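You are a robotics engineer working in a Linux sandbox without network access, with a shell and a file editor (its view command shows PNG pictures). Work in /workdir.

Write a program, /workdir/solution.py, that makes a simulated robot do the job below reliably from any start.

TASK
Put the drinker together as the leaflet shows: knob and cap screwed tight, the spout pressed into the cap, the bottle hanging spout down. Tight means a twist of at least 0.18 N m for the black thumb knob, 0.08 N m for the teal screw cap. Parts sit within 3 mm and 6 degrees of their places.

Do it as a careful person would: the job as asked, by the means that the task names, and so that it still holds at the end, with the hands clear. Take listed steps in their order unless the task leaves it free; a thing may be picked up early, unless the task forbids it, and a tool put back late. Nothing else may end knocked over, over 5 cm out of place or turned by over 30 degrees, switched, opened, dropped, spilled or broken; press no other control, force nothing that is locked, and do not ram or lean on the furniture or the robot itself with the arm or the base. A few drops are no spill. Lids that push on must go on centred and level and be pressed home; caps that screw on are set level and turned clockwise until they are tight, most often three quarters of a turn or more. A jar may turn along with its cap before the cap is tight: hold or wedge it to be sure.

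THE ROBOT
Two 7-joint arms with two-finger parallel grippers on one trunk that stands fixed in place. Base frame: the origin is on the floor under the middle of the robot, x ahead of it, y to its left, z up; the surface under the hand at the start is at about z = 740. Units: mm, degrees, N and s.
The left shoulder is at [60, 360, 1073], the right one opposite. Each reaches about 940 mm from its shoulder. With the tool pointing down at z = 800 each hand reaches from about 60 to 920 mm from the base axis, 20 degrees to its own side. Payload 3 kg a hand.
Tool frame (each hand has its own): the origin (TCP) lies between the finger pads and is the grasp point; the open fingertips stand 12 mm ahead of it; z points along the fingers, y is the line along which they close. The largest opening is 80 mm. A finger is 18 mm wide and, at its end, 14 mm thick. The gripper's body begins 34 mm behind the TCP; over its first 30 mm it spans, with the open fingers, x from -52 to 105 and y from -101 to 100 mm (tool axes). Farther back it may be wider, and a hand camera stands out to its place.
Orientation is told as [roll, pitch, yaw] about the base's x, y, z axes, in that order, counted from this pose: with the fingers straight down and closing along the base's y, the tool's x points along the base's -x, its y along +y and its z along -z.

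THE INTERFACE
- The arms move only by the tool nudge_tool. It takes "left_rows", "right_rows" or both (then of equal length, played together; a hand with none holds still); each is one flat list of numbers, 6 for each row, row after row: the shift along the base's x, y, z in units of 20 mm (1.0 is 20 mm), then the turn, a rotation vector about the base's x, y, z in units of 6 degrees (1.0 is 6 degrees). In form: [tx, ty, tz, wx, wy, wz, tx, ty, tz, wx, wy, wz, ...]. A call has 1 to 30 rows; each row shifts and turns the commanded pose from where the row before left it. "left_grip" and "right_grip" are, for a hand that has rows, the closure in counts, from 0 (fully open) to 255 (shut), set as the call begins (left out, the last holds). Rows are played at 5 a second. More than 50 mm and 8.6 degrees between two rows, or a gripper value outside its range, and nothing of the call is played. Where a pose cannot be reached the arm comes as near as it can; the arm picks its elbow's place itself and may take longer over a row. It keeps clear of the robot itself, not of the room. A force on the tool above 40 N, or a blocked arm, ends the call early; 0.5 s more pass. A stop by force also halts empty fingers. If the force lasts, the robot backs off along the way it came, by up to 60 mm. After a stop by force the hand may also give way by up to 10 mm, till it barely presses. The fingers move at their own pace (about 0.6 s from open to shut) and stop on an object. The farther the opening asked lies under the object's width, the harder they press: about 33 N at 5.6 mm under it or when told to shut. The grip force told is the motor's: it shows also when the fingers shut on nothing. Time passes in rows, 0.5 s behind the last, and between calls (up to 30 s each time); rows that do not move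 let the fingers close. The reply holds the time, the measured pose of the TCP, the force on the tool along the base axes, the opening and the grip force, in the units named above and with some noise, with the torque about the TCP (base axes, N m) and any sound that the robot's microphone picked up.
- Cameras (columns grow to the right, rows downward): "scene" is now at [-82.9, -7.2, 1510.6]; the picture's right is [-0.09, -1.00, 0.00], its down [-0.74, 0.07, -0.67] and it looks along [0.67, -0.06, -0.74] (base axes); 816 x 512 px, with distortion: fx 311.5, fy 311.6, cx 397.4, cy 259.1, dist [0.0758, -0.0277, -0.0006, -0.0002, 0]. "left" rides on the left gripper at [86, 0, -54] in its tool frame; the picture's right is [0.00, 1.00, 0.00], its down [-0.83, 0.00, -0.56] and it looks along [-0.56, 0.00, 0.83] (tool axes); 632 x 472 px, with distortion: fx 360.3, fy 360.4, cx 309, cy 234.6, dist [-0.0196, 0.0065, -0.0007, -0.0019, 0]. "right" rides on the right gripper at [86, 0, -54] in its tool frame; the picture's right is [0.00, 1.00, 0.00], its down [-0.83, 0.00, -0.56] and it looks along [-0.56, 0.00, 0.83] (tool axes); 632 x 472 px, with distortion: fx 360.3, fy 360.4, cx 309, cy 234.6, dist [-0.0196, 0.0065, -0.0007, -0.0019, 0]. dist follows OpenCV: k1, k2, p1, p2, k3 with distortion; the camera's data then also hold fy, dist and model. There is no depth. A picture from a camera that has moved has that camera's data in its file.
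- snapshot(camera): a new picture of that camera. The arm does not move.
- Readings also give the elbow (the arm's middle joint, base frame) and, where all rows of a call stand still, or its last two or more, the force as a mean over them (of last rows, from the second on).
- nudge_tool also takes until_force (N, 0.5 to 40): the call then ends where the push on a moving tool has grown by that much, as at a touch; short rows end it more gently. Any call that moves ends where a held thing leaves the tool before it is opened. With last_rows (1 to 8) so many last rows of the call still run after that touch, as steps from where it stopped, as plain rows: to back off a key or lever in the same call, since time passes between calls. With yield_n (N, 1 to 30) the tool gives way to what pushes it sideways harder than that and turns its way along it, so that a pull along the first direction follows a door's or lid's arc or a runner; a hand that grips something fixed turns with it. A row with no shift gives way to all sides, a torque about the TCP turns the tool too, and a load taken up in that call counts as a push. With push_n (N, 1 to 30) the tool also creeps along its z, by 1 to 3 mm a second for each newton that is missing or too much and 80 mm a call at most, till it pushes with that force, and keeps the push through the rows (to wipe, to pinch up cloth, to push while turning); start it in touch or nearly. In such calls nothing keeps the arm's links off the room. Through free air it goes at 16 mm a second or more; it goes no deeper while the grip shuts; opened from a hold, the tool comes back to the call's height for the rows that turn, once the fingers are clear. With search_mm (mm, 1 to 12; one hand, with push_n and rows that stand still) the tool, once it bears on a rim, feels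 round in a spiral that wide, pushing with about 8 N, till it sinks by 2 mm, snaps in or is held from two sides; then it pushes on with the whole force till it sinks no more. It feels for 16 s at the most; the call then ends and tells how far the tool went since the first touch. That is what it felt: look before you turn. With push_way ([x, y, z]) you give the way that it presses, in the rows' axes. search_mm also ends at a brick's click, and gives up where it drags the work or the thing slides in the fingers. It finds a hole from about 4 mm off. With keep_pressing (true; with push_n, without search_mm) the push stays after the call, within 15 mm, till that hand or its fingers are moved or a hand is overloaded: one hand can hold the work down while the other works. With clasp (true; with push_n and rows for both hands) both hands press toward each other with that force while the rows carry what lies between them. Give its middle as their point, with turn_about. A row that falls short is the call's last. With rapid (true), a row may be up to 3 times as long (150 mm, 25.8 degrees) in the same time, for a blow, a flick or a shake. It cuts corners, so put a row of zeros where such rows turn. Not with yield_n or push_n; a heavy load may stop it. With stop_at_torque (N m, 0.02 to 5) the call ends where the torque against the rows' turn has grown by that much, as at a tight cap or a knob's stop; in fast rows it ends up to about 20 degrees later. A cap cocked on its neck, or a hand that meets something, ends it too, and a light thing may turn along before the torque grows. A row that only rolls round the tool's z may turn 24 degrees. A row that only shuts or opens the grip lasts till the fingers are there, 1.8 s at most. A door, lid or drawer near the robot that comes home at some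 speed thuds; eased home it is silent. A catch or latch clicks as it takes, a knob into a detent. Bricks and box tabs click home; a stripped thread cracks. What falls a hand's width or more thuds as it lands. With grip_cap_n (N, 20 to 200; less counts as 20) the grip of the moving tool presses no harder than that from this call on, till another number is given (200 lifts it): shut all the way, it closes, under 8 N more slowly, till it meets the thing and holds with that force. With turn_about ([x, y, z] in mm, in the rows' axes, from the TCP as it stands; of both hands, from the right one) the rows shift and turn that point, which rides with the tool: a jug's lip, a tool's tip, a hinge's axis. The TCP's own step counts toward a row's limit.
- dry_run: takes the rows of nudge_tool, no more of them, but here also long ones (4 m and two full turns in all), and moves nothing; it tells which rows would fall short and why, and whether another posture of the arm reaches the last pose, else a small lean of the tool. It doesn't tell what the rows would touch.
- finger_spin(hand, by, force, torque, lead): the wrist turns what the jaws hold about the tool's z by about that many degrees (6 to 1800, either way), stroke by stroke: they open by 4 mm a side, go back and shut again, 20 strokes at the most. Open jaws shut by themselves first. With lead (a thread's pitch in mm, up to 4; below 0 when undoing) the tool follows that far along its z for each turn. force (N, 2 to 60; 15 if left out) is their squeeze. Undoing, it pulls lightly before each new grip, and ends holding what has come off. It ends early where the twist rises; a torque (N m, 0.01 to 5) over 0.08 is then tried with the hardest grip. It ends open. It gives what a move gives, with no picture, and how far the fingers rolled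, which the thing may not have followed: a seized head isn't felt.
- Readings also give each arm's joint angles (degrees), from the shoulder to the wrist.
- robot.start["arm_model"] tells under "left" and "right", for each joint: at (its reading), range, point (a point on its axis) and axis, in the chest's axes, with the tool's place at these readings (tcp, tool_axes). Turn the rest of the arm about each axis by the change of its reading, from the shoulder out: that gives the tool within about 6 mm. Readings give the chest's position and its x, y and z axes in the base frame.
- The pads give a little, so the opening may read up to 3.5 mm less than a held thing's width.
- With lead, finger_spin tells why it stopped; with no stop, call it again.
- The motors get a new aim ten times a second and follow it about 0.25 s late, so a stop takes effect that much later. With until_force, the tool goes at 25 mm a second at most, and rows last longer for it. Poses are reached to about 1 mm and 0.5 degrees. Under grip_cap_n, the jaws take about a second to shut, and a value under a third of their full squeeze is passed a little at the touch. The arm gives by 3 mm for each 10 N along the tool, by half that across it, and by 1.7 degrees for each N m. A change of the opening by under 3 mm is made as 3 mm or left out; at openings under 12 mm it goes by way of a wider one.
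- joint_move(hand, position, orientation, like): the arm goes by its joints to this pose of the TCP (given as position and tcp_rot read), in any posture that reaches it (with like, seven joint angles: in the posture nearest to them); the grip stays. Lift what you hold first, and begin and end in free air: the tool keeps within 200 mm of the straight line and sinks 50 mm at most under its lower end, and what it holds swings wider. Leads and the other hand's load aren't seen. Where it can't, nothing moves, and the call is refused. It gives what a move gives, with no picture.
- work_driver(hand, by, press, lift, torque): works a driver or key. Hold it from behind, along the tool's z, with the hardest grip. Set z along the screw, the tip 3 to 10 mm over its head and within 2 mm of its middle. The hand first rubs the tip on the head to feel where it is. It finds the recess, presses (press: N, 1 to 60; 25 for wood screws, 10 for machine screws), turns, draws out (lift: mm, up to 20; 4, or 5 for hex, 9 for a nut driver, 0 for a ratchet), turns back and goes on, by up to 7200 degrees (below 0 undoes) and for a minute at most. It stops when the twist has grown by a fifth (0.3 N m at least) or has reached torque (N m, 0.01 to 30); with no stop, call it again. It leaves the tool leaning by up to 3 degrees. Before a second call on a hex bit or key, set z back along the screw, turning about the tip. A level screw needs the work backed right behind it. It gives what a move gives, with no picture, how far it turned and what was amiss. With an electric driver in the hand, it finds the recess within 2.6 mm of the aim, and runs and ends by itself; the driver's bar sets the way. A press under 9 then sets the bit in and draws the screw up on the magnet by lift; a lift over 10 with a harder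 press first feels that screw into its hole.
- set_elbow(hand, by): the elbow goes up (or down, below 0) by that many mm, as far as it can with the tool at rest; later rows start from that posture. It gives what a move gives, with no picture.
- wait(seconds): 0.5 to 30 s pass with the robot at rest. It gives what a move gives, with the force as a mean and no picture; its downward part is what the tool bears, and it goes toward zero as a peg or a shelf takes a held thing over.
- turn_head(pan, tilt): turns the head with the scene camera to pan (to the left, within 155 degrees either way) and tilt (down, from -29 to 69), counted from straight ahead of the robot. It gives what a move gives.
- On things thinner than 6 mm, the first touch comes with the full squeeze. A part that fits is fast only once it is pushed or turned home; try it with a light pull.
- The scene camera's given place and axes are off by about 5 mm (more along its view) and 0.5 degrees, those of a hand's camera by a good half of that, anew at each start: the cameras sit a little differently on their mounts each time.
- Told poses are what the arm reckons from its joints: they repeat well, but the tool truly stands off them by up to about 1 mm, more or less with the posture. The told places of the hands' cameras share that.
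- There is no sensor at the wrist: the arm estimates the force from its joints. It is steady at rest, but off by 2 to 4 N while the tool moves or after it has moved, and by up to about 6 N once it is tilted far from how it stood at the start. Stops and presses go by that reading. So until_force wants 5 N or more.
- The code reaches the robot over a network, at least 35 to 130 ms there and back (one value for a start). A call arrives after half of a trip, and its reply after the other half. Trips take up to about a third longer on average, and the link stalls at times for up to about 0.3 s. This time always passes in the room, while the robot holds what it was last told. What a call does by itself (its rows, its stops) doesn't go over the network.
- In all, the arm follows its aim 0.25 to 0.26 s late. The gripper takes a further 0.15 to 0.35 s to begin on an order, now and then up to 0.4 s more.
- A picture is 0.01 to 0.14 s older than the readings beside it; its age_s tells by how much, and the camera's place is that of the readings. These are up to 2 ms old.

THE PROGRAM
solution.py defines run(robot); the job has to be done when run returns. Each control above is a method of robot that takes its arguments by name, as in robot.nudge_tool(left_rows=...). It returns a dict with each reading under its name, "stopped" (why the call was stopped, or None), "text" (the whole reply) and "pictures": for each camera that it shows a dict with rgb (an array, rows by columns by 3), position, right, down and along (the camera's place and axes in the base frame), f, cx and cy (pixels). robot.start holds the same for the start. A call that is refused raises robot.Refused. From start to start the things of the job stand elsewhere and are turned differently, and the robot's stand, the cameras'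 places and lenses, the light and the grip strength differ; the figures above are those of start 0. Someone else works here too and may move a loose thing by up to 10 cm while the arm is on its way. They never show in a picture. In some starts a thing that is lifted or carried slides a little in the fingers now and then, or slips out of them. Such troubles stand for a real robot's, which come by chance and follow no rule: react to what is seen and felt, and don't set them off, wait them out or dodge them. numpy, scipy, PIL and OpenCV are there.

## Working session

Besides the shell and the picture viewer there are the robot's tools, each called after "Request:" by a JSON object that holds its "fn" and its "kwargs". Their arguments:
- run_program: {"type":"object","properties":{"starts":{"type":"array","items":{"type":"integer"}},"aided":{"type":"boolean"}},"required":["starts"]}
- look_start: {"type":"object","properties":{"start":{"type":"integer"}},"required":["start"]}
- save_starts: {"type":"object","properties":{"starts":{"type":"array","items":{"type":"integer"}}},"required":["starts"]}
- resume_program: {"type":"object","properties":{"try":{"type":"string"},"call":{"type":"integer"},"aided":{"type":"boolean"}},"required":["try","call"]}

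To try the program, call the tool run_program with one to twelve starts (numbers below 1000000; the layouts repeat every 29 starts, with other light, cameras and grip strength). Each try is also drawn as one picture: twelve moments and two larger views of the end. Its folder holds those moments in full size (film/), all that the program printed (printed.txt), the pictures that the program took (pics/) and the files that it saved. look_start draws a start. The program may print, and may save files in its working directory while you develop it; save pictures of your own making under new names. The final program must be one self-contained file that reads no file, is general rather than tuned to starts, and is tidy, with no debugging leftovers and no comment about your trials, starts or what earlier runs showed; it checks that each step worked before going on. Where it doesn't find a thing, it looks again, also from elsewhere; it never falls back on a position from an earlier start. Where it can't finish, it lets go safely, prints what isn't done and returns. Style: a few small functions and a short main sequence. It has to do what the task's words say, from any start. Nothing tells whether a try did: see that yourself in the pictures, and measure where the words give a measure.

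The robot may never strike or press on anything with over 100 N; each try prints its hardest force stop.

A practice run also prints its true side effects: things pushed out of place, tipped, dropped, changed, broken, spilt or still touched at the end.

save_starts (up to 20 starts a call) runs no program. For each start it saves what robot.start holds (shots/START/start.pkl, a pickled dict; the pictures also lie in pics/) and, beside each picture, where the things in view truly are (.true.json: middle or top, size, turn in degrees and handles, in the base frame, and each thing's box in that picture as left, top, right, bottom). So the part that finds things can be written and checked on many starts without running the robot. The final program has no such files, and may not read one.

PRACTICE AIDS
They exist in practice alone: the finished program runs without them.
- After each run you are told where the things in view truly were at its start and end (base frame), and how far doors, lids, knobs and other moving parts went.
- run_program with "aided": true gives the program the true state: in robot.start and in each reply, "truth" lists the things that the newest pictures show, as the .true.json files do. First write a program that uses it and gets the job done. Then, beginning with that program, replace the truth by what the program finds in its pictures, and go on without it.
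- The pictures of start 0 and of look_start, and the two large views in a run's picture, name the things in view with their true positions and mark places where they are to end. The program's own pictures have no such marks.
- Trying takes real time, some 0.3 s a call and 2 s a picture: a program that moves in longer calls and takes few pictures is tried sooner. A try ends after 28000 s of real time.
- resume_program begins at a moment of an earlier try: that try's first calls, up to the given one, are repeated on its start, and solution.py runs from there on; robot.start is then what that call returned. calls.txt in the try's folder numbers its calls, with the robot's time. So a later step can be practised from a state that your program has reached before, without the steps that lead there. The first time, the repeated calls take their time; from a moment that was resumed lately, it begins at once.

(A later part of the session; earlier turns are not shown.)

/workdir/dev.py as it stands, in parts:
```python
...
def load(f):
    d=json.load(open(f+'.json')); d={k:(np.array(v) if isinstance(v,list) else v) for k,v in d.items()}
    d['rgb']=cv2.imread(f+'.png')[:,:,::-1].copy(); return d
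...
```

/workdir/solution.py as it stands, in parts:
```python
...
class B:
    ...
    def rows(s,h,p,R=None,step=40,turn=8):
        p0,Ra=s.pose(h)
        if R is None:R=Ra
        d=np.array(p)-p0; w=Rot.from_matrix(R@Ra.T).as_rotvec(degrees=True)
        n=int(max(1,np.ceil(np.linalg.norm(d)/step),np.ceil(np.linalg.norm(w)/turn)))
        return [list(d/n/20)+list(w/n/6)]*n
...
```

View /workdir/v/a.png

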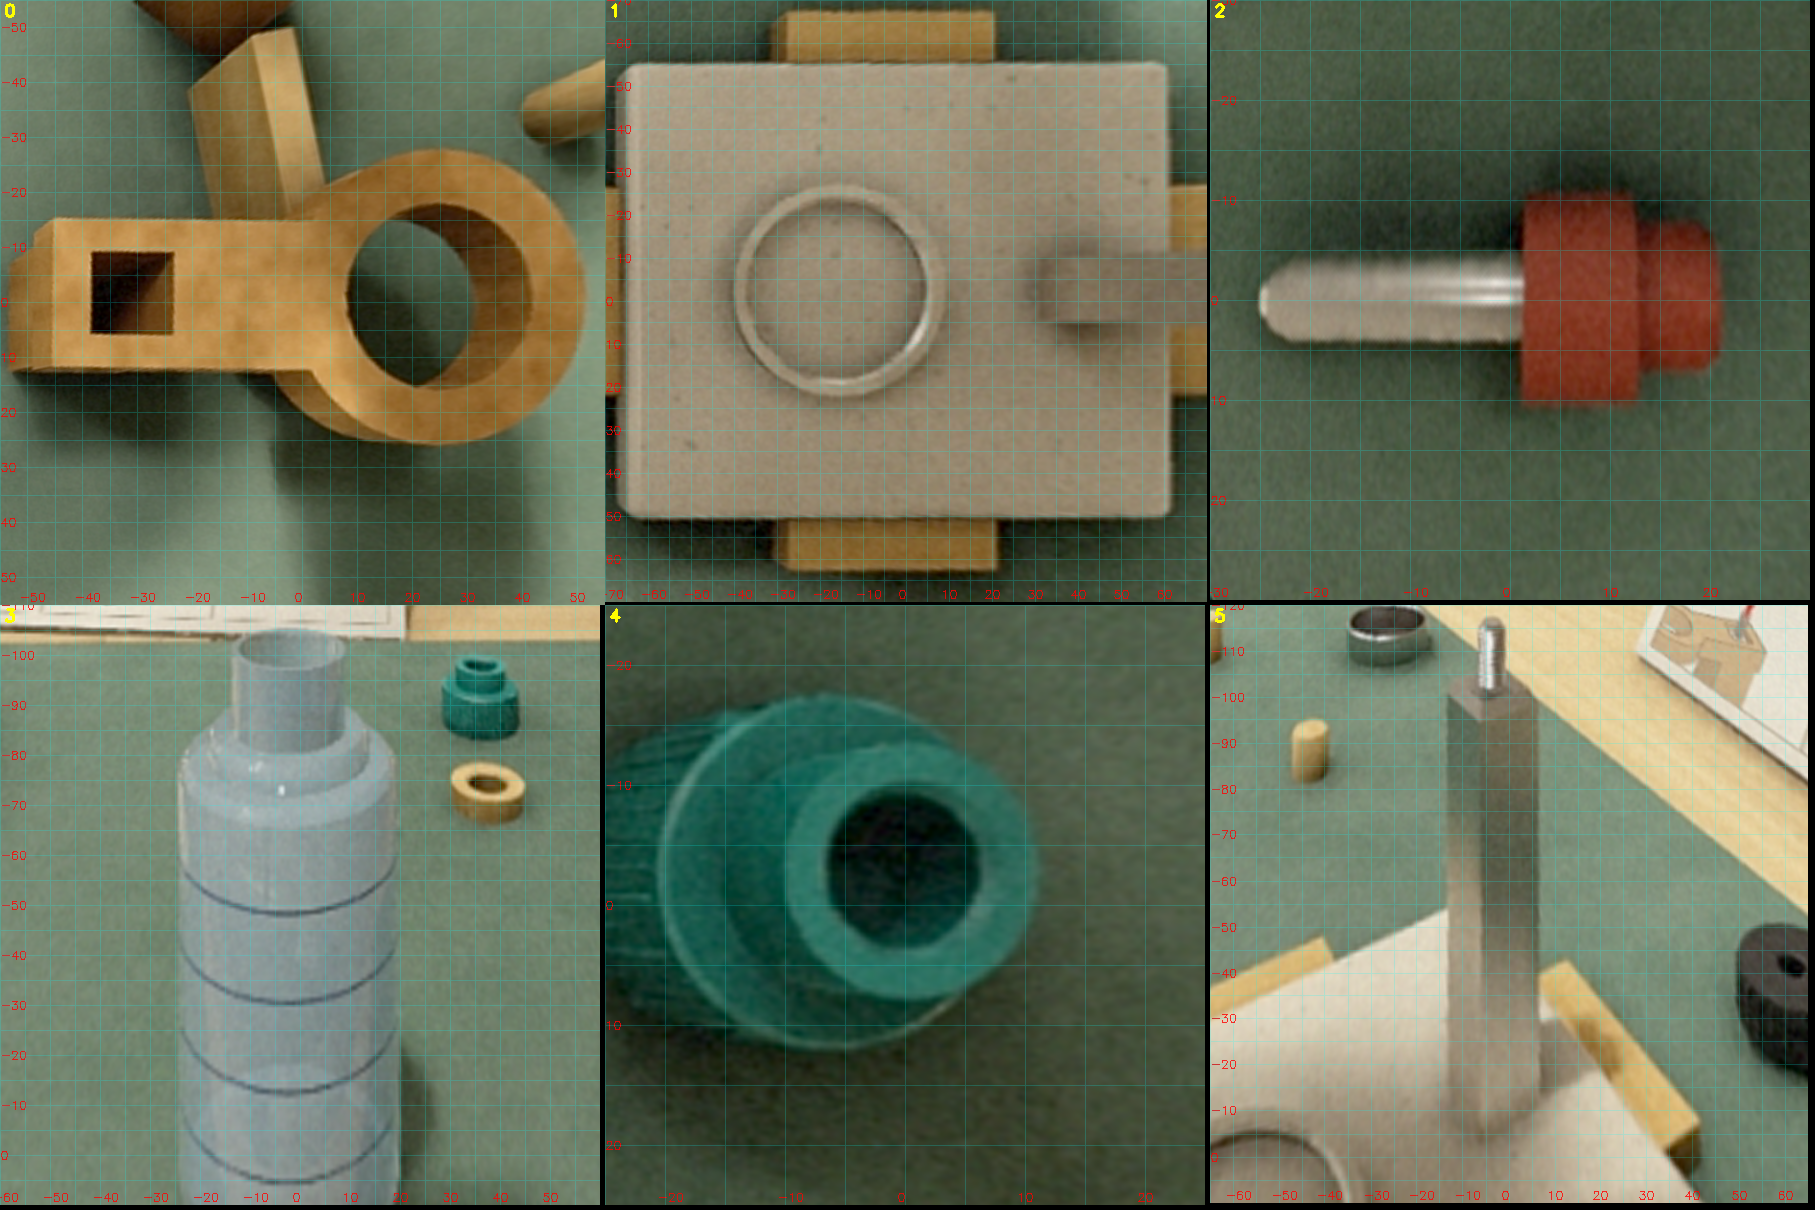

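```bash
cd /workdir; mkdir -p src; cat > src/a_geo.py <<'E'
import cv2
import numpy as np
from scipy.spatial.transform import Rotation

HANDS = ("left", "right")
UP = np.array([0.0, 0.0, 1.0])


# ---------------------------------------------------------------- poses (4 x 4, mm and degrees)

def shift(x=0.0, y=0.0, z=0.0):
    pose = np.eye(4)
    pose[:3, 3] = x, y, z
    return pose


def turn(x=0.0, y=0.0, z=0.0):
    """A turn by the rotation vector (x, y, z)."""
    pose = np.eye(4)
    pose[:3, :3] = cv2.Rodrigues(np.radians([x, y, z], dtype=float))[0]
    return pose


def twist(six):
    return shift(*six[:3]) @ turn(*six[3:])


def inv(pose):
    return np.linalg.inv(pose)


def carry(pose, points):
    return points @ pose[..., :3, :3].swapaxes(-1, -2) + pose[..., None, :3, 3]


def rotvec(pose):
    return Rotation.from_matrix(pose[..., :3, :3]).as_rotvec(degrees=True)


def angle(a, b):
    return np.degrees(np.arccos(np.clip(np.sum(a * b, -1), -1, 1)))


def heading(pose):
    return np.degrees(np.arctan2(pose[1, 0], pose[0, 0]))


def norm(v):
    return np.linalg.norm(v, axis=-1)


DOWN = turn(y=180)


# ---------------------------------------------------------------- shapes

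class Box:
    def __init__(self, z0, z1, hx, hy, x=0.0, y=0.0):
        self.mid, self.half = np.array([x, y, (z0 + z1) / 2]), np.array([hx, hy, (z1 - z0) / 2])

    def distance(self, p):
        q = np.abs(p - self.mid) - self.half
        return norm(np.maximum(q, 0)) + np.minimum(q.max(-1), 0)

    def hull(self):
        return self.mid + self.half * [[x, y, z] for z in (-1, 1) for y in (-1, 1) for x in (-1, 1)]

    def edges(self, step):
        """Yields the points and the tangents of each edge."""
        corners = self.hull()
        for k, tangent in enumerate(np.eye(3)):
            n = max(2, int(2 * self.half[k] / step))
            for corner in corners[corners[:, k] < self.mid[k]]:
                along = 2 * self.half[k] * (np.arange(n) + 0.5) / n
                yield corner + along[:, None] * tangent, np.tile(tangent, (n, 1))

    def outline(self, step, eye):
        return []


class Round:
    """A cylinder or, with r1, a cone along z."""

    def __init__(self, z0, z1, r0, r1=None, x=0.0, y=0.0):
        self.z0, self.z1, self.r0, self.r1 = z0, z1, r0, r0 if r1 is None else r1
        self.foot, self.slope = np.array([x, y, 0.0]), (self.r1 - r0) / (z1 - z0)

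    def radius(self, z):
        return self.r0 + self.slope * (np.clip(z, self.z0, self.z1) - self.z0)

    def at(self, z, a):
        r = self.radius(z)
        return self.foot + np.stack(np.broadcast_arrays(r * np.cos(a), r * np.sin(a), z), -1)

    def distance(self, p):
        z = p[..., 2]
        side = np.hypot(p[..., 0] - self.foot[0], p[..., 1] - self.foot[1]) - self.radius(z)
        end = np.maximum(self.z0 - z, z - self.z1)
        return np.hypot(np.maximum(side, 0), np.maximum(end, 0)) + np.minimum(np.maximum(side, end), 0)

    def hull(self):
        return np.vstack([self.at(z, np.arange(16) * np.pi / 8) for z in (self.z0, self.z1)])

    def edges(self, step):
        for z in (self.z0, self.z1):
            a = np.linspace(0, 2 * np.pi, max(8, int(2 * np.pi * self.radius(z) / step)), endpoint=False)
            yield self.at(z, a), np.stack([-np.sin(a), np.cos(a), 0 * a], -1)

    def outline(self, step, eye):
        """Yields the two lines along which an eye sees the mantle end."""
        n = max(2, int((self.z1 - self.z0) / step))
        z = self.z0 + (self.z1 - self.z0) * (np.arange(n) + 0.5) / n
        x, y, height = eye - self.foot
        cosine = (self.r0 + self.slope * (height - self.z0)) / max(np.hypot(x, y), 1e-6)
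        for side in (-1, 1) if abs(cosine) < 1 else ():
            a = np.arctan2(y, x) + side * np.arccos(cosine)
            tangent = np.array([self.slope * np.cos(a), self.slope * np.sin(a), 1])
            yield self.at(z, a), np.tile(tangent / norm(tangent), (n, 1))


class Shape:
    """Solids less holes, with the points of its creases, `step` mm apart."""

    def __init__(self, solids, holes=(), step=1.5):
        self.solids, self.holes, self.step = list(solids), list(holes), step
        self.hull = np.vstack([solid.hull() for solid in self.solids])
        self.mid = (self.hull.min(0) + self.hull.max(0)) / 2
        self.size = norm(self.hull - self.mid).max()
        edges = [edge for piece in self.solids + self.holes for edge in piece.edges(step)]
        points, tangents = (np.vstack(column) for column in zip(*edges))
        u = np.where(np.abs(tangents[:, 2:]) > 0.5, [1.0, 0, 0], UP)
        a = (np.arange(16)[:, None, None] + 0.5) * np.pi / 8
        solid = (self.distance(points + 0.3 * (np.cos(a) * u + np.sin(a) * np.cross(tangents, u))) < 0).sum(0)
        crease = solid % 8 != 0
        self.points, self.tangents = points[crease], tangents[crease]

    def distance(self, p):
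        d = np.min([solid.distance(p) for solid in self.solids], 0)
        return np.max([d] + [-hole.distance(p) for hole in self.holes], 0)

    def hides(self, points, eye):
        """Which points lie behind the shape, as seen from the eye."""
        ray = (eye - points) / norm(eye - points)[:, None]
        middle = np.sum((self.mid - points) * ray, 1)
        t, hit = np.maximum(middle - self.size, 0.4), np.zeros(len(points), bool)
        todo = np.flatnonzero(norm(points + middle[:, None] * ray - self.mid) < self.size)
        for n in range(40):
            todo = todo[~hit[todo] & (t[todo] < middle[todo] + self.size)]
            if not len(todo):
                break
            d = self.distance(points[todo] + t[todo, None] * ray[todo])
            hit[todo] = d < -0.08
            t[todo] += np.maximum(d, 0.4 + 0.1 * n)
        return hit

    def seen_edges(self, eye):
        lines = [line for solid in self.solids for line in solid.outline(self.step, eye)]
        points, tangents = (np.vstack(column) for column in zip((self.points, self.tangents), *lines))
        seen = ~self.hides(points, eye)
        return points[seen], tangents[seen]
E
cat > src/c_arm.py <<'E'


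# ---------------------------------------------------------------- the arms' kinematics

class Chain:
    """Forward and inverse kinematics of one arm, for many poses at once."""

    def __init__(self, model, chest):
        self.zero, self.range = np.array(model["at"]), np.array(model["range"])
        self.points = carry(chest, np.array(model["point"]))
        self.axes = np.array(model["axis"]) @ chest[:3, :3].T
        self.axes /= norm(self.axes)[:, None]
        self.tool = shift(*model["tcp"])
        self.tool[:3, :3] = np.array(model["tool_axes"]).T
        self.tool = chest @ self.tool

    def forward(self, joints):
        """The tool's poses and a point and the direction of each joint's axis."""
        pose, points, axes = np.tile(np.eye(4), (len(joints), 1, 1)), [], []
        for point, axis, by in zip(self.points, self.axes, (joints - self.zero).T):
            points.append(carry(pose, point[None])[:, 0])
            axes.append(pose[:, :3, :3] @ axis)
            step = np.tile(np.eye(4), (len(joints), 1, 1))
            step[:, :3, :3] = Rotation.from_rotvec(by[:, None] * axis, degrees=True).as_matrix()
            step[:, :3, 3] = point - step[:, :3, :3] @ point
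            pose = pose @ step
        return pose @ self.tool, np.stack(points, 1), np.stack(axes, 1)

    def solve(self, poses, seed, rounds=50):
        """Joint angles near the seed, and how many degrees they keep from their limits (-1: out of reach)."""
        seed = np.broadcast_to(seed, (len(poses), 7))
        joints, (low, high) = seed.astype(float), self.range.T
        for n in range(rounds):
            now, points, axes = self.forward(joints)
            miss = np.hstack([(poses - now)[:, :3, 3] / 300, np.radians(rotvec(poses @ now.swapaxes(1, 2) * TURN_ONLY
                                                                              if False else np.einsum("nij,nkj->nik", poses[:, :3, :3], now[:, :3, :3])))])
            jac = np.concatenate([np.cross(axes, now[:, None, :3, 3] - points) / 300, axes], 2)
            back = jac @ np.linalg.inv(jac.swapaxes(1, 2) @ jac + 2e-3 * np.eye(6))
            wish = np.maximum(low + 30 - joints, 0) - np.maximum(joints - high + 30, 0)
            wish[:, 2] += 0.3 * (seed - joints)[:, 2]
            wish *= 0.5 * (n < rounds - 12)
            miss_left = np.degrees(miss) - np.einsum("nji,nj->ni", jac, wish)
            step = wish + np.einsum("nij,nj->ni", back, miss_left)
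            joints = np.clip(joints + step / np.maximum(1, np.abs(step).max(1) / 20)[:, None], low, high)
        room = np.minimum(joints - low, high - joints).min(1)
        return joints, np.where(norm(miss) < 0.003, room, -1)
E
python3 - <<'E'
import re
s=open('/workdir/src/c_arm.py').read()
a=s.index('            miss = np.hstack'); b=s.index('            jac = np')
s=s[:a]+'''            swing = rotvec(poses[:, :3, :3] @ now[:, :3, :3].swapaxes(1, 2))
            miss = np.hstack([(poses - now)[:, :3, 3] / 300, np.radians(swing)])
'''+s[b:]
open('/workdir/src/c_arm.py','w').write(s)
E
cat > t1.py <<'E'
exec(open('src/a_geo.py').read()+open('src/c_arm.py').read())
import pickle,time
np.set_printoptions(precision=1,suppress=True,linewidth=200)
st=pickle.load(open('shots/0/start.pkl','rb'))
chest=shift(*st['chest position'])
C={h:Chain(st['arm_model'][h],chest) for h in HANDS}
for h in HANDS:
    s=1 if h=='left' else -1
    print(h, C[h].forward(np.array([[0,0,0,120,0,60,0.]]))[0][0])
    P=np.array([shift(x,s*y,z)@turn(z=yaw)@DOWN for x,y,z,yaw in [(600,0,800,0),(600,0,800,90),(600,0,800,-90),(600,0,800,180),(750,0,800,0),(790,100,770,0),(330,0,770,0),(330,400,770,0),(450,200,1150,0)]])
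    t=time.time();q,r=C[h].solve(P,np.array([0,0,0,120,0,60,0.]));print(time.time()-t);print(np.c_[q,r])
    print('horizontal, pointing inward')
    P=np.array([shift(x,s*y,z)@turn(z=s*az)@turn(x=-s*90)@turn(z=roll)@DOWN for x,y,z,az in [(450,50,1050,0),(550,50,1000,0),(450,50,1000,20)] for roll in (0,90,-90,180)])
    q,r=C[h].solve(P,np.array([0,0,0,120,0,60,0.]));print(np.c_[q,r,C[h].forward(q)[1][:,3],P[:,:3,0],P[:,:3,2]])
E
python3 t1.py
```

```text
left [[  -1.     0.     0.   604.4]
 [   0.     1.    -0.   359.9]
 [  -0.    -0.    -1.  1061.5]
 [   0.     0.     0.     1. ]]
0.02328777313232422
[[  31.7   39.5    2.1  103.7   -2.3   36.9   35.1   59.5]
 [  61.    44.6  -29.5  102.2   31.4   41.6  104.5   14.5]
 [  30.9   39.5    2.9  103.7   -3.1   36.9  -54.4   59.5]
 [  28.7   39.6    5.2  103.6   -5.6   37.  -142.8   59.4]
 [  27.    63.9    0.9   57.8   -1.    58.4   27.9   35.1]
 [  19.2   66.4    0.7   57.7   -0.7   55.9   19.9   32.6]
 [  45.1   22.7    6.1  144.6  -10.4   13.    60.8   29.4]
 [  -7.9   11.1   -1.3  174.    -2.6   -5.8   -6.6   -1. ]
 [  20.8  -24.8    1.3  132.4    0.6   72.4   21.8   41.6]]
horizontal, pointing inward
[[  16.7   -2.2    0.   147.5  103.9   80.5  -56.5   26.5  127.2  339.8 1392.1   -1.    -0.    -0.     0.    -1.    -0. ]
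 [  16.1   -2.2    0.7  147.5  103.9   80.6   33.5   26.5  127.2  339.6 1392.1   -0.    -0.     1.     0.    -1.    -0. ]
 [  19.    -2.2   -2.2  147.5  103.9   80.5 -146.5   26.5  127.3  340.2 1392.1   -0.    -0.    -1.     0.    -1.     0. ]
 [ 125.5  -80.6 -104.1  124.6 -143.1  -26.8  -40.1    6.2  308.1  570.1 1104.9    1.    -0.     0.    -0.    -1.    -0. ]
 [  12.6   17.6    0.6  129.   100.9   82.7  -57.4   45.   229.9  321.3 1349.4   -1.    -0.    -0.     0.    -1.    -0. ]
 [  12.3   17.6    0.8  129.   100.9   82.6   32.6   45.   230.   321.7 1349.4   -0.    -0.     1.     0.    -1.    -0. ]
 [  13.9   17.6   -0.8  129.1  101.1   83.  -147.3   44.9  229.4  319.4 1349.4   -0.    -0.    -1.     0.    -1.     0. ]
 [ 117.6  -92.   -97.1  135.9    5.5   16.6 -192.5    7.   278.7  601.7 1052.1    1.    -0.     0.    -0.    -1.    -0. ]
 [  23.3   -1.5    0.   155.4  130.3   72.4  -70.4   18.6  128.   330.7 1391.2   -0.9   -0.3   -0.     0.3   -0.9   -0. ]
 [  22.5   -1.5    0.8  155.4  130.3   72.4   19.7   18.6  128.   330.6 1391.2    0.    -0.     1.     0.3   -0.9   -0. ]
 [  25.8   -1.6   -2.5  155.4  130.2   72.4 -160.4   18.6  128.1  331.1 1391.2   -0.    -0.    -1.     0.3   -0.9    0. ]
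 [ -57.6   81.2   67.3  156.8  -44.4  -33.  -148.7   -1.   294.1  587.2 1090.     0.9    0.3    0.     0.3   -0.9   -0. ]]
right [[  -1.     0.     0.   604.5]
 [   0.     1.     0.  -360.1]
 [  -0.     0.    -1.  1061.6]
 [   0.     0.     0.     1. ]]
0.0217440128326416
[[ 31.7  39.5   2.1 103.7  -2.3  36.9  35.1  59.5]
 [ 30.9  39.5   2.9 103.7  -3.1  36.9 -54.4  59.5]
 [ 61.   44.6 -29.5 102.2  31.4  41.6 104.5  14.5]
 [ 91.3  82.3 -76.2  98.   84.2  75.3 119.   -1. ]
 [ 27.   63.9   0.9  57.8  -1.   58.4  27.9  35.1]
 [ 19.2  66.4   0.7  57.7  -0.7  55.9  19.9  32.6]
 [ 45.1  22.7   6.1 144.6 -10.5  13.   60.9  29.4]
 [ -7.8  11.1  -1.3 174.   -2.5  -5.8  -6.6  -1. ]
 [ 20.8 -24.8   1.3 132.4   0.6  72.4  21.8  41.6]]
horizontal, pointing inward
[[  16.8   -2.3    0.   147.5  103.9   80.5  -56.5   26.5  127.1 -339.8 1392.1   -1.     0.    -0.     0.     1.    -0. ]
 [  19.    -2.2   -2.2  147.5  103.9   80.5 -146.5   26.5  127.4 -340.2 1392.    -0.     0.    -1.     0.     1.     0. ]
 [  16.2   -2.3    0.7  147.5  103.9   80.6   33.6   26.5  127.1 -339.7 1392.1   -0.     0.     1.     0.     1.    -0. ]
 [  17.4   -2.2   -0.6  147.5  103.9   80.5  119.    -1.   127.3 -339.9 1392.     1.     0.    -0.    -0.     1.    -0. ]
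 [  12.6   17.6    0.6  129.   100.9   82.7  -57.3   45.   229.8 -321.3 1349.4   -1.     0.    -0.     0.     1.    -0. ]
 [  13.9   17.6   -0.8  129.   101.1   83.  -147.3   45.   229.5 -319.4 1349.3   -0.     0.    -1.     0.     1.     0. ]
 [  12.4   17.6    0.8  129.   100.9   82.6   32.7   45.   229.9 -321.7 1349.4   -0.     0.     1.     0.     1.    -0. ]
 [   8.1   17.7    5.3  129.   100.1   81.5  119.    -1.   231.6 -328.1 1349.2    1.     0.    -0.    -0.     1.    -0. ]
 [  23.3   -1.6    0.   155.4  130.3   72.4  -70.3   18.6  128.  -330.7 1391.2   -0.9    0.3   -0.     0.3    0.9   -0. ]
 [  25.8   -1.5   -2.5  155.4  130.2   72.4 -160.4   18.6  128.3 -331.  1391.1   -0.     0.    -1.     0.3    0.9    0. ]
 [  22.5   -1.6    0.8  155.4  130.3   72.4   19.7   18.6  127.9 -330.6 1391.2    0.     0.     1.     0.3    0.9   -0. ]
 [ -57.6   81.2   67.3  156.8  -44.4  -33.  -148.7   -1.   294.1 -587.1 1090.     0.9   -0.3   -0.     0.3    0.9   -0. ]]
```

```bash
cd /workdir; cat > src/devbot.py <<'E'
import pickle, json
np.set_printoptions(precision=2,suppress=True,linewidth=200)
REST=np.array([10,0,0,120,0,60,-45.])
CAM=shift(86,0,-54); CAM[:3,:3]=np.array([[0,1,0],[-.8267,0,-.5627],[-.5627,0,.8267]]).T
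def pose_of(l,h):
    P=shift(*l[h+'_position']); P[:3,:3]=Rotation.from_euler('xyz',l[h+'_tcp_rot'],degrees=True).as_matrix(); return P@DOWN
class Dev:
    def __init__(s,robot):
        s.r=robot; s.last=robot.start; s.shots=[]
        st=robot.start if 'arm_model' in robot.start else pickle.load(open('/workdir/shots/0/start.pkl','rb'))
        s.chain={h:Chain(st['arm_model'][h],shift(*st['chest position'])) for h in HANDS}
        s.truth={t['name']:t for t in robot.start.get('truth',[])}
    def pose(s,h): return pose_of(s.last,h)
    def show(s,h,tag=''):
        l=s.last
        print(tag,'t',l['time_s'],h[0],l[h+'_position'],l[h+'_tcp_rot'],'F',l[h+'_ft_force'],'M',l[h+'_moment'],'op',l[h+'_opening'],l[h+'_gripper_force'],'q',np.round(l[h+'_joint angles']).astype(int),l['stopped'] or '')
    def travel(s,h,P):
        q,r=s.chain[h].solve(P[None],REST)
        if r[0]<0: print('unreachable',h,P[:3,3]); return False
        try: s.last=s.r.joint_move(hand=h,position=[float(v) for v in P[:3,3]],orientation=[float(v) for v in Rotation.from_matrix((P@DOWN)[:3,:3]).as_euler('xyz',degrees=True)],like=[float(v) for v in q[0]])
        except s.r.Refused as e: print('refused',e); return False
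        s.show(h,'J'); return True
    def go(s,h,P,step=30,deg=8,grip=None,hold=0,**k):
        A=s.pose(h); d=(P-A)[:3,3]; w=rotvec(P@inv(A))
        n=int(max(1,np.ceil(norm(d)/step),np.ceil(norm(w)/deg)))
        return s.play(h,[list(d/n/20)+list(w/n/6)]*n+[[0]*6]*hold,grip,**k)
    def play(s,h,rows,grip=None,**k):
        for i in range(0,len(rows),30):
            a={h+'_rows':[float(v) for r in rows[i:i+30] for v in r]}
            if grip is not None:a[h+'_grip']=grip
            s.last=s.r.nudge_tool(**a,**k)
            if s.last['stopped']:break
        s.show(h); return s.last
    def snap(s,h,tag=''):
        o=s.r.snapshot(camera=h); p=dict(o['pictures'][h]); p['tag']=tag; p['hand']=h
        if h!='scene': p['tool']=s.pose(h); p['opening']=s.last[h+'_opening']
        p['truth']=o.get('truth')
        for t in o.get('truth') or []: s.truth[t['name']]=t
        s.shots.append(p); return p
    def save(s): pickle.dump(s.shots,open('shots.pkl','wb'))
def viewing(target,dist,yaw=0,pitch=0):
    return shift(*target)@turn(z=yaw)@turn(y=pitch)@DOWN@shift(*(-dist*CAM[:3,2]-CAM[:3,3]))
E
cat src/a_geo.py src/c_arm.py src/devbot.py > solution.py; cat >> solution.py <<'E'
def run(robot):
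    b=Dev(robot)
    c=np.array(b.truth['drinker stand']['centre']); c[2]=757
    for h,s in zip(HANDS,(1,-1)): b.travel(h,viewing(c+[0,s*200,0],385,0,20))
    print(b.last['text'])
    for h in HANDS: b.snap(h,'survey')
    b.travel('left',shift(450,400,1100)@DOWN)
    for h,s,names in (('right',-1,['drinker stand','teal screw cap','steel spout','drinker bottle']),('left',1,['drinker stand','ring bracket','square wooden sleeve','steel drip dish','black thumb knob'])):
        for n in names:
            t=b.truth[n]; p=np.array(t['centre']); 
            big=n in('drinker stand','drinker bottle')
            b.travel(h,shift(p[0]-50,p[1],1050)@DOWN)
            for yaw,pitch in ((0,0),(50,15),(-50,-10),(-100,0),(-180,0),(-130,15),(0,25)):
                if b.travel(h,viewing(p+[0,0,0 if big else 10],210 if big else 180,s*yaw,pitch)): b.snap(h,n)
            b.travel(h,shift(p[0]-50,p[1],1050)@DOWN)
        P=shift(500,s*100,950)@DOWN
        for d in ((0,0,0),(0.5,0,0),(0.5,.7,0),(0,0,-1),(5,5,5)):
            for i in range(4): b.go(h,shift(*d)@P)
            b.play(h,[[0]*6]*3)
        b.travel(h,shift(450,s*400,1100)@DOWN)
    b.save()
E
```

```text
(no output)
```

Request:
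{"fn": "run_program", "kwargs": {"starts": [28], "aided": true}}

```text
start 28: the program ran to its end; ended at 251 s after 199 calls; force stops 0; side effects: none; picture: runs/006_start28/film.png
truly, at the start (base frame, mm): steel drip dish middle [611.0, 73.0, 764.0], turned 146.0 degrees; square wooden sleeve middle [493.0, 10.0, 785.0], turned -45.0 degrees; ring bracket middle [451.0, 208.0, 773.0], turned 88.0 degrees; drinker bottle middle [653.0, -281.0, 807.0], turned -20.0 degrees; black thumb knob middle [667.0, -19.0, 765.0], turned -112.0 degrees; teal screw cap middle [599.0, -358.0, 769.0], turned 122.0 degrees; steel spout middle [405.0, -312.0, 765.0], turned 30.0 degrees; drinker stand middle [523.0, -90.0, 814.0], turned -90.0 degrees; drinker kit board middle [523.0, -90.0, 759.0], turned -90.0 degrees; drinker leaflet middle [817.0, -5.0, 873.0], turned -96.0 degrees
truly, at the end (base frame, mm): steel drip dish middle [611.0, 73.0, 764.0], turned 146.0 degrees; square wooden sleeve middle [493.0, 10.0, 785.0], turned -45.0 degrees; ring bracket middle [451.0, 208.0, 773.0], turned 88.0 degrees; drinker bottle middle [653.0, -281.0, 807.0], turned -20.0 degrees; black thumb knob middle [667.0, -19.0, 765.0], turned -112.0 degrees; teal screw cap middle [599.0, -358.0, 769.0], turned 122.0 degrees; steel spout middle [405.0, -312.0, 765.0], turned 30.0 degrees
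.01, -0.01, 0.04] op 80.0 0.1 q [ 32   4  -2 134   0  43  30] 
 t 233.6 l [500.0, 100.0, 949.9] [0.1, 0.1, 0.4] F [-0.3, 0.2, 1.5] M [0.07, 0.09, 0.02] op 80.0 0.0 q [ 32   4  -2 134   0  43  31] 
 t 234.9 l [500.1, 100.2, 949.8] [0.1, 0.1, 0.4] F [-0.2, 0.2, 1.5] M [0.05, 0.1, 0.02] op 80.0 0.1 q [ 32   4  -2 134   0  43  31] 
 t 235.8 l [499.9, 100.4, 950.0] [-0.4, -0.4, -0.1] F [-0.2, -0.1, 1.5] M [0.11, 0.1, 0.05] op 80.0 0.0 q [ 32   3  -2 134   0  42  30] 
 t 236.6 l [501.3, 101.1, 949.9] [0.1, 0.1, -0.1] F [-1.6, 0.1, 0.6] M [0.05, -0.06, 0.0] op 80.0 0.1 q [ 32   4  -2 134   0  43  30] 
 t 237.7 l [500.3, 100.1, 949.9] [0.1, 0.1, -0.1] F [-0.3, 0.5, 2.7] M [-0.05, 0.08, 0.01] op 80.0 0.0 q [ 32   4  -2 134   0  43  30] 
 t 238.5 l [500.2, 101.3, 949.9] [0.1, 0.1, -0.1] F [0.3, -0.1, 2.3] M [0.01, 0.17, 0.06] op 80.0 0.1 q [ 32   4  -2 134   0  43  30] 
 t 239.7 l [500.2, 101.2, 949.9] [0.1, 0.1, -0.1] F [0.4, 0.0, 2.3] M [0.02, 0.18, 0.07] op 80.0 0.0 q [ 32   4  -2 134   0  43  30] 
 t 240.6 l [500.4, 99.8, 948.9] [0.1, 0.1, 0.4] F [-0.1, 0.5, 1.5] M [-0.01, 0.19, 0.03] op 80.0 0.0 q [ 32   4  -2 134   0  43  31] 
 t 241.4 l [500.1, 100.1, 948.9] [-0.4, -0.4, -0.1] F [0.4, 0.3, 0.7] M [0.06, 0.26, -0.02] op 80.0 0.1 q [ 32   4  -2 134   0  42  30] 
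 t 242.3 l [500.2, 100.0, 949.0] [0.1, 0.1, -0.1] F [0.3, 0.8, 0.9] M [0.02, 0.2, 0.07] op 80.0 0.1 q [ 32   4  -1 134   0  43  30] 
 t 243.2 l [500.1, 100.1, 949.0] [0.1, 0.1, -0.1] F [0.2, 0.8, 0.8] M [0.02, 0.21, 0.05] op 80.0 0.0 q [ 32   4  -1 134   0  43  30] 
 t 244.4 l [500.1, 100.1, 949.0] [0.1, 0.1, -0.1] F [0.3, 0.8, 0.9] M [0.02, 0.24, 0.07] op 80.0 0.1 q [ 32   4  -1 134   0  43  30] 
 t 245.3 l [503.9, 104.9, 955.7] [0.1, 0.1, -0.1] F [-0.2, 1.0, 0.7] M [-0.08, 0.24, 0.08] op 80.0 0.0 q [ 32   3  -2 133   0  44  30] 
 t 246.2 l [505.6, 104.9, 954.9] [0.1, 0.1, 0.4] F [-0.5, -0.9, 1.6] M [0.17, 0.18, 0.02] op 80.0 0.0 q [ 32   3  -2 133   0  44  30] 
 t 247.1 l [505.6, 105.0, 955.3] [-0.4, -0.4, -0.1] F [-2.4, -0.3, 0.5] M [0.12, -0.04, -0.04] op 80.0 0.1 q [ 32   3  -2 134   0  43  29] 
 t 247.9 l [504.3, 105.1, 954.1] [0.1, 0.1, -0.1] F [-0.4, 0.7, 1.3] M [0.03, 0.17, 0.05] op 80.0 0.1 q [ 32   3  -2 133   0  44  30] 
 t 249.2 l [504.3, 105.0, 954.4] [0.1, 0.1, -0.1] F [-0.4, 0.7, 1.3] M [0.04, 0.19, 0.07] op 80.0 0.2 q [ 32   3  -2 133   0  44  30] 
J t 251.1 l [450.1, 400.0, 1099.6] [-0.1, 0.0, -0.1] F [-1.1, -1.6, 1.7] M [0.25, -0.03, 0.14] op 80.0 0.1 q [ -5 -29  -1 143   0  66  -6]
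```

```bash
cd /workdir; ls runs/006_start28; sed -n 1,30p runs/006_start28/printed.txt | cut -c1-200; grep -c unreach runs/006_start28/printed.txt; grep -E "refused|unreach" runs/006_start28/printed.txt; grep -E "^ t" runs/006_start28/printed.txt | head -25 | cut -c1-70
```

```text
calls.txt
film
film.png
pics
printed.txt
shots.pkl
solution.py
J t 1.8 l [490.4, 109.9, 1050.5] [0.0, 19.8, 0.0] F [-0.6, -0.2, 0.8] M [0.11, 0.07, 0.1] op 80.0 0.1 q [ 15   3  12 116   8  79  24] 
J t 3.1 r [490.1, -290.1, 1050.0] [0.0, 19.9, -0.1] F [0.9, 1.7, -1.0] M [-0.06, 0.03, 0.16] op 80.0 0.0 q [  3  -6   5 126   3  80   7] 
time_s: 3.1
left_position: [490.7, 110.1, 1050.5]
left_tcp_rot: [0.0, 19.8, 0.0]
left_ft_force: [-1.1, 1.2, 1.9]
left_moment: [-0.06, -0.12, 0.18]
left_opening: 80.0
left_gripper_force: 0.1
left_joint angles: [14.6, 3.1, 12.4, 115.6, 8.4, 79.1, 24.2]
left_elbow: [150.2, 318.0, 1384.0]
right_position: [490.1, -290.1, 1050.0]
right_tcp_rot: [0.0, 19.9, -0.1]
right_ft_force: [0.9, 1.7, -1.0]
right_moment: [-0.06, 0.03, 0.16]
right_opening: 80.0
right_gripper_force: 0.0
right_joint angles: [3.0, -6.0, 4.8, 126.2, 3.3, 79.6, 6.7]
right_elbow: [108.0, -349.9, 1395.9]
chest position: [-0.1, 0.2, 1073.2]
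chest axes: [[1.0, 0.0001, 0.0], [-0.0001, 1.0, 0.0], [0.0, 0.0, 1.0]]
head pan, tilt: [-0.4, 50.3]
J t 5.2 l [449.5, 400.2, 1100.2] [-0.2, 0.1, 0.1] F [2.2, -0.4, 0.6] M [0.07, 0.39, 0.06] op 80.0 0.1 q [ -5 -29  -1 143   0  66  -6] 
J t 6.7 r [472.6, -89.6, 1049.5] [-0.1, 0.1, 0.1] F [0.3, 0.4, 0.1] M [-0.05, -0.17, 0.05] op 80.0 0.0 q [ 32  -8   2 131   0  57  33] 
J t 8.0 r [490.4, -89.5, 933.9] [0.1, 0.1, 0.1] F [0.7, 0.1, -0.1] M [-0.01, 0.14, 0.15] op 80.0 0.1 q [ 31   5   2 135   0  40  32] 
J t 9.7 r [523.2, -89.8, 937.9] [0.2, 14.9, -50.2] F [-0.6, 1.0, -1.0] M [-0.24, -0.23, -0.08] op 80.0 0.1 q [ 28  10  -1 126  20  48  63] 
J t 12.9 r [489.2, -130.5, 926.5] [0.0, -10.2, 49.8] F [-0.1, 2.5, 0.1] M [-0.21, 0.08, -0.13] op 80.0 0.0 q [ 24   0   4 146   9  25 -30] 
J t 14.9 r [528.4, -121.4, 933.8] [0.0, 0.2, 100.2] F [-0.9, 1.0, -1.6] M [-0.17, -0.06, -0.03] op 80.0 0.0 q [ 22   8   5 131  -1  41 -72] 
J t 17.8 r [555.1, -89.8, 933.1] [0.0, -0.1, 179.8] F [-1.0, 0.8, -0.7] M [-0.04, -0.15, 0.11] op 80.0 0.1 q [  25   13    4  123   -1   44 -150] 
J t 20.4 r [523.5, -90.1, 938.0] [-0.2, 14.9, 130.0] F [0.2, 1.7, 0.4] M [-0.07, 0.07, 0.11] op 80.0 0.1 q [ 35   8  -2 130 -22  42 -80] 
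1
unreachable left [693.21 -19.   867.38]
 t 96.8 r [500.6, -100.4, 949.0] [-0.1, 0.0, -0.1] F [0.7, 0.3, -0.6] 
 t 97.7 r [499.6, -100.3, 950.3] [0.0, 0.0, 0.0] F [1.2, 0.7, -0.5] M 
 t 98.5 r [499.7, -100.4, 950.2] [0.0, 0.0, 0.0] F [1.2, 0.7, -0.4] M 
 t 99.3 r [500.8, -99.1, 950.2] [-0.1, 0.0, 0.0] F [0.5, 0.7, -0.7] M 
 t 100.6 r [500.8, -99.2, 950.3] [0.0, 0.0, 0.0] F [0.4, 0.8, -0.5] M 
 t 101.5 r [500.7, -100.3, 949.3] [0.0, 0.0, 0.0] F [0.7, 1.5, -0.9] M
 t 102.3 r [499.5, -100.1, 950.3] [0.0, 0.0, 0.0] F [1.3, 1.2, -1.4] M
 t 103.2 r [500.7, -99.2, 950.2] [-0.1, 0.0, 0.0] F [0.2, 0.2, -1.0] M
 t 104.0 r [500.9, -100.0, 950.2] [0.0, 0.0, 0.0] F [0.0, 0.1, -0.5] M
 t 105.2 r [500.9, -99.9, 950.2] [0.0, 0.0, 0.0] F [0.1, 0.1, -0.6] M 
 t 106.1 r [500.9, -99.9, 950.2] [0.0, 0.0, 0.0] F [0.2, 0.2, -0.6] M 
 t 106.9 r [499.8, -99.0, 949.0] [-0.1, 0.0, 0.0] F [0.6, 1.3, 0.3] M 
 t 107.8 r [500.7, -99.0, 950.2] [0.0, 0.0, 0.0] F [0.4, 1.1, -0.5] M 
 t 108.7 r [500.5, -100.1, 950.0] [0.0, 0.0, 0.0] F [-0.3, 1.6, -0.7] 
 t 109.9 r [500.6, -100.0, 950.1] [0.0, 0.0, 0.0] F [-0.2, 1.6, -0.6] 
 t 110.8 r [499.6, -99.9, 948.9] [-0.1, 0.0, 0.0] F [0.3, 1.6, -0.5] M
 t 111.6 r [500.6, -100.3, 949.1] [0.4, 0.0, 0.0] F [-0.5, 1.4, -0.5] 
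 t 112.4 r [499.6, -100.0, 949.0] [-0.1, 0.0, 0.0] F [-0.4, 1.4, -0.5]
 t 113.3 r [499.6, -100.1, 949.0] [-0.1, 0.0, 0.0] F [-0.5, 1.3, -0.5]
 t 114.5 r [499.6, -100.1, 949.0] [-0.1, 0.0, 0.0] F [-0.3, 1.4, -0.6]
 t 115.4 r [505.2, -95.0, 955.7] [-0.1, 0.1, 0.0] F [-0.9, 0.8, -1.4] 
 t 116.2 r [504.9, -95.0, 954.5] [-0.1, 0.0, 0.0] F [-0.3, 0.4, -1.2] 
 t 117.1 r [504.9, -95.2, 954.5] [0.4, 0.0, 0.0] F [-0.2, 0.0, -1.0] M
 t 117.9 r [505.0, -93.7, 955.7] [-0.1, 0.0, 0.0] F [0.2, -0.7, -1.2] 
 t 119.1 r [505.0, -93.8, 955.6] [-0.1, 0.0, 0.0] F [0.2, -0.5, -1.0] 
```

```bash
cd /workdir; cat src/a_geo.py src/c_arm.py src/devbot.py > solution.py; cat >> solution.py <<'E'
def run(robot):
    b=Dev(robot); b.show=lambda *a:None
    h='right'; P=shift(560,-60,950)@DOWN
    b.travel('left',shift(450,400,1100)@DOWN)
    b.travel(h,P)
    def rd(): return np.array(b.last[h+'_position']+b.last[h+'_tcp_rot'])
    for d in (0.25,0.6,1.3,1.7,2.4):
        b.travel(h,P); a=rd(); out=[]
        for i in range(7):
            b.play(h,[[d/20,-d/20,d/20,d/12,0,d/12],[0]*6]); out.append(rd()-a)
        out=np.array(out)
        print('step',d); print(out.T[[0,1,2,3,5]])
    rng=np.random.default_rng(0)
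    print('joint_move small')
    for i in range(10):
        d=rng.uniform(-1.5,1.5,3); t=b.last['time_s']; b.travel(h,shift(*d)@P); e=rd()-np.r_[P[:3,3]+d,0,0,0]; b.play(h,[[0]*6]); print(d,e,rd()-np.r_[P[:3,3]+d,0,0,0],round(b.last['time_s']-t,1))
    print('descend')
    for i in range(4):
        b.travel(h,shift(0,0,20)@P); a=rd(); b.play(h,[[0,0,-.2,0,0,0]]*5); print(rd()-a)
    print(b.last['text'])
E
```

```text
(no output)
```

Request:
{"fn": "run_program", "kwargs": {"starts": [28]}}

```text
start 28: the program ran to its end; ended at 73 s after 70 calls; force stops 0; side effects: none; picture: runs/007_start28/film.png
truly, at the start (base frame, mm): steel drip dish middle [611.0, 73.0, 764.0], turned 146.0 degrees; square wooden sleeve middle [493.0, 10.0, 785.0], turned -45.0 degrees; ring bracket middle [451.0, 208.0, 773.0], turned 88.0 degrees; drinker bottle middle [653.0, -281.0, 807.0], turned -20.0 degrees; black thumb knob middle [667.0, -19.0, 765.0], turned -112.0 degrees; teal screw cap middle [599.0, -358.0, 769.0], turned 122.0 degrees; steel spout middle [405.0, -312.0, 765.0], turned 30.0 degrees; drinker stand middle [523.0, -90.0, 814.0], turned -90.0 degrees; drinker kit board middle [523.0, -90.0, 759.0], turned -90.0 degrees; drinker leaflet middle [817.0, -5.0, 873.0], turned -96.0 degrees
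truly, at the end (base frame, mm): steel drip dish middle [611.0, 73.0, 764.0], turned 146.0 degrees; square wooden sleeve middle [493.0, 10.0, 785.0], turned -45.0 degrees; ring bracket middle [451.0, 208.0, 773.0], turned 88.0 degrees; drinker bottle middle [653.0, -281.0, 807.0], turned -20.0 degrees; black thumb knob middle [667.0, -19.0, 765.0], turned -112.0 degrees; teal screw cap middle [599.0, -358.0, 769.0], turned 122.0 degrees; steel spout middle [405.0, -312.0, 765.0], turned 30.0 degrees; drinker stand middle [523.0, -90.0, 814.0], turned -90.0 degrees; drinker kit board middle [523.0, -90.0, 759.0], turned -90.0 degrees; drinker leaflet middle [817.0, -5.0, 873.0], turned -96.0 degrees
.8  6.8  8.3  9.3]
 [ 0.5  1.   1.8  2.3  3.1  3.6  4.1]
 [ 0.6  1.1  2.   2.5  3.4  3.9  4.4]]
step 1.7
[[  1.7   3.    5.    7.1   8.4  10.8  11.8]
 [ -1.6  -2.9  -5.2  -6.2  -7.6 -10.  -11.9]
 [  1.5   4.3   5.1   7.5   8.8  10.1  12.5]
 [  0.8   1.6   2.5   3.5   4.3   5.1   5.9]
 [  0.8   1.8   2.3   3.3   4.2   5.1   5.6]]
step 2.4
[[  2.4   5.1   7.4   9.8  11.9  14.6  17.2]
 [ -2.1  -4.6  -7.3  -9.1 -11.6 -13.5 -16.2]
 [  2.6   5.3   7.6  10.1  11.9  14.6  17. ]
 [  1.1   2.2   3.5   4.5   5.8   7.2   8.2]
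 [  1.1   2.4   3.8   4.8   5.8   7.2   8.2]]
joint_move small
[ 0.41 -0.69 -1.38] [ 0.29 -0.01  0.18 -0.1  -0.2  -0.2 ] [ 0.29  0.09  0.38  0.   -0.2  -0.1 ] 2.1
[-1.45  0.94  1.24] [ 0.05 -0.44 -0.14  0.   -0.2  -0.1 ] [ 0.15 -0.54 -0.24  0.   -0.2  -0.1 ] 1.8
[0.32 0.69 0.13] [ 0.08 -0.29 -0.03  0.   -0.2  -0.1 ] [ 0.08 -0.29  0.07  0.   -0.2  -0.1 ] 1.7
[ 1.31  0.95 -1.49] [-0.11 -0.55  0.59  0.   -0.2  -0.1 ] [-0.21 -0.45  0.29  0.   -0.2  -0.1 ] 1.8
[ 1.07 -1.4   0.69] [ 0.13 -0.2   0.41  0.   -0.2  -0.1 ] [ 0.03 -0.1   0.21  0.   -0.2  -0.1 ] 1.7
[-0.97  1.09  0.12] [ 0.17 -0.39 -0.32  0.   -0.2  -0.1 ] [ 0.07 -0.19 -0.22  0.   -0.2  -0.1 ] 1.7
[-0.6  -0.23 -1.42] [-0.3   0.33  0.52  0.   -0.2  -0.1 ] [-0.4   0.33  0.52  0.   -0.2  -0.1 ] 1.7
[-1.13  0.51  0.44] [ 0.23  0.39  0.16  0.   -0.2  -0.1 ] [ 0.13  0.39 -0.04  0.   -0.2  -0.1 ] 1.8
[ 0.35 -0.35  1.49] [-0.45  0.25 -0.29  0.   -0.2  -0.1 ] [-0.45  0.15 -0.29  0.   -0.2  -0.1 ] 1.7
[1.44 0.56 0.45] [-0.44  0.14 -0.15  0.   -0.2  -0.1 ] [-0.44  0.04 -0.05  0.   -0.2  -0.1 ] 1.7
descend
[  0.3   1.2 -19.7   0.    0.    0. ]
[ -0.1   0.2 -19.4   0.    0.    0. ]
[  0.3  -0.5 -20.    0.    0.    0. ]
[  0.2   0.4 -20.5   0.    0.    0. ]
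time_s: 72.9
left_position: [450.0, 399.7, 1100.3]
left_tcp_rot: [0.0, 0.0, 0.2]
left_ft_force: [-2.5, 0.0, 1.4]
left_moment: [0.09, -0.2, 0.1]
left_opening: 80.0
left_gripper_force: 0.0
left_joint angles: [-4.8, -28.8, -0.9, 143.0, -0.5, 65.8, -5.2]
left_elbow: [-19.8, 355.0, 1390.0]
right_position: [559.9, -59.8, 949.7]
right_tcp_rot: [0.0, -0.2, -0.1]
right_ft_force: [-0.1, 0.3, -0.3]
right_moment: [-0.2, -0.11, 0.31]
right_opening: 80.0
right_gripper_force: 0.1
right_joint angles: [29.6, 14.3, 1.4, 118.8, -0.6, 46.8, 31.5]
right_elbow: [196.0, -280.1, 1359.1]
right joints allow a turn about the tool's z of: [90.0, -250.0]
chest position: [-0.1, 0.2, 1073.2]
chest axes: [[1.0, 0.0, 0.0], [0.0, 1.0, 0.0], [0.0, 0.0, 1.0]]
head pan, tilt: [-0.4, 50.3]
```

```bash
cd /workdir; head -47 runs/007_start28/printed.txt
```

```text
step 0.25
[[-0.1  0.   0.6  0.5  0.2  0.2  1.5]
 [ 0.   0.  -0.8 -0.7 -1.  -1.  -1.1]
 [ 0.   0.  -0.1 -0.1  1.1  1.   1. ]
 [ 0.   0.   0.5  0.5  0.5  0.5  1. ]
 [ 0.   0.   0.5  0.5  0.5  0.5  0.9]]
step 0.6
[[ 0.3  1.4  1.4  2.   3.   2.9  4.1]
 [-0.7 -0.8 -1.7 -2.6 -2.7 -3.6 -4. ]
 [ 1.4  1.2  2.3  2.4  3.4  3.8  4.5]
 [ 0.3  0.3  0.8  1.3  1.3  1.8  1.8]
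 [ 0.3  0.3  0.8  1.3  1.3  1.8  1.8]]
step 1.3
[[ 1.6  2.7  3.6  5.   6.5  7.9  9.1]
 [-1.  -2.2 -3.  -4.7 -6.1 -7.4 -8.4]
 [ 1.9  2.9  4.3  5.8  6.8  8.3  9.3]
 [ 0.5  1.   1.8  2.3  3.1  3.6  4.1]
 [ 0.6  1.1  2.   2.5  3.4  3.9  4.4]]
step 1.7
[[  1.7   3.    5.    7.1   8.4  10.8  11.8]
 [ -1.6  -2.9  -5.2  -6.2  -7.6 -10.  -11.9]
 [  1.5   4.3   5.1   7.5   8.8  10.1  12.5]
 [  0.8   1.6   2.5   3.5   4.3   5.1   5.9]
 [  0.8   1.8   2.3   3.3   4.2   5.1   5.6]]
step 2.4
[[  2.4   5.1   7.4   9.8  11.9  14.6  17.2]
 [ -2.1  -4.6  -7.3  -9.1 -11.6 -13.5 -16.2]
 [  2.6   5.3   7.6  10.1  11.9  14.6  17. ]
 [  1.1   2.2   3.5   4.5   5.8   7.2   8.2]
 [  1.1   2.4   3.8   4.8   5.8   7.2   8.2]]
joint_move small
[ 0.41 -0.69 -1.38] [ 0.29 -0.01  0.18 -0.1  -0.2  -0.2 ] [ 0.29  0.09  0.38  0.   -0.2  -0.1 ] 2.1
[-1.45  0.94  1.24] [ 0.05 -0.44 -0.14  0.   -0.2  -0.1 ] [ 0.15 -0.54 -0.24  0.   -0.2  -0.1 ] 1.8
[0.32 0.69 0.13] [ 0.08 -0.29 -0.03  0.   -0.2  -0.1 ] [ 0.08 -0.29  0.07  0.   -0.2  -0.1 ] 1.7
[ 1.31  0.95 -1.49] [-0.11 -0.55  0.59  0.   -0.2  -0.1 ] [-0.21 -0.45  0.29  0.   -0.2  -0.1 ] 1.8
[ 1.07 -1.4   0.69] [ 0.13 -0.2   0.41  0.   -0.2  -0.1 ] [ 0.03 -0.1   0.21  0.   -0.2  -0.1 ] 1.7
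[-0.97  1.09  0.12] [ 0.17 -0.39 -0.32  0.   -0.2  -0.1 ] [ 0.07 -0.19 -0.22  0.   -0.2  -0.1 ] 1.7
[-0.6  -0.23 -1.42] [-0.3   0.33  0.52  0.   -0.2  -0.1 ] [-0.4   0.33  0.52  0.   -0.2  -0.1 ] 1.7
[-1.13  0.51  0.44] [ 0.23  0.39  0.16  0.   -0.2  -0.1 ] [ 0.13  0.39 -0.04  0.   -0.2  -0.1 ] 1.8
[ 0.35 -0.35  1.49] [-0.45  0.25 -0.29  0.   -0.2  -0.1 ] [-0.45  0.15 -0.29  0.   -0.2  -0.1 ] 1.7
[1.44 0.56 0.45] [-0.44  0.14 -0.15  0.   -0.2  -0.1 ] [-0.44  0.04 -0.05  0.   -0.2  -0.1 ] 1.7
descend
[  0.3   1.2 -19.7   0.    0.    0. ]
[ -0.1   0.2 -19.4   0.    0.    0. ]
[  0.3  -0.5 -20.    0.    0.    0. ]
[  0.2   0.4 -20.5   0.    0.    0. ]
time_s: 72.9
```

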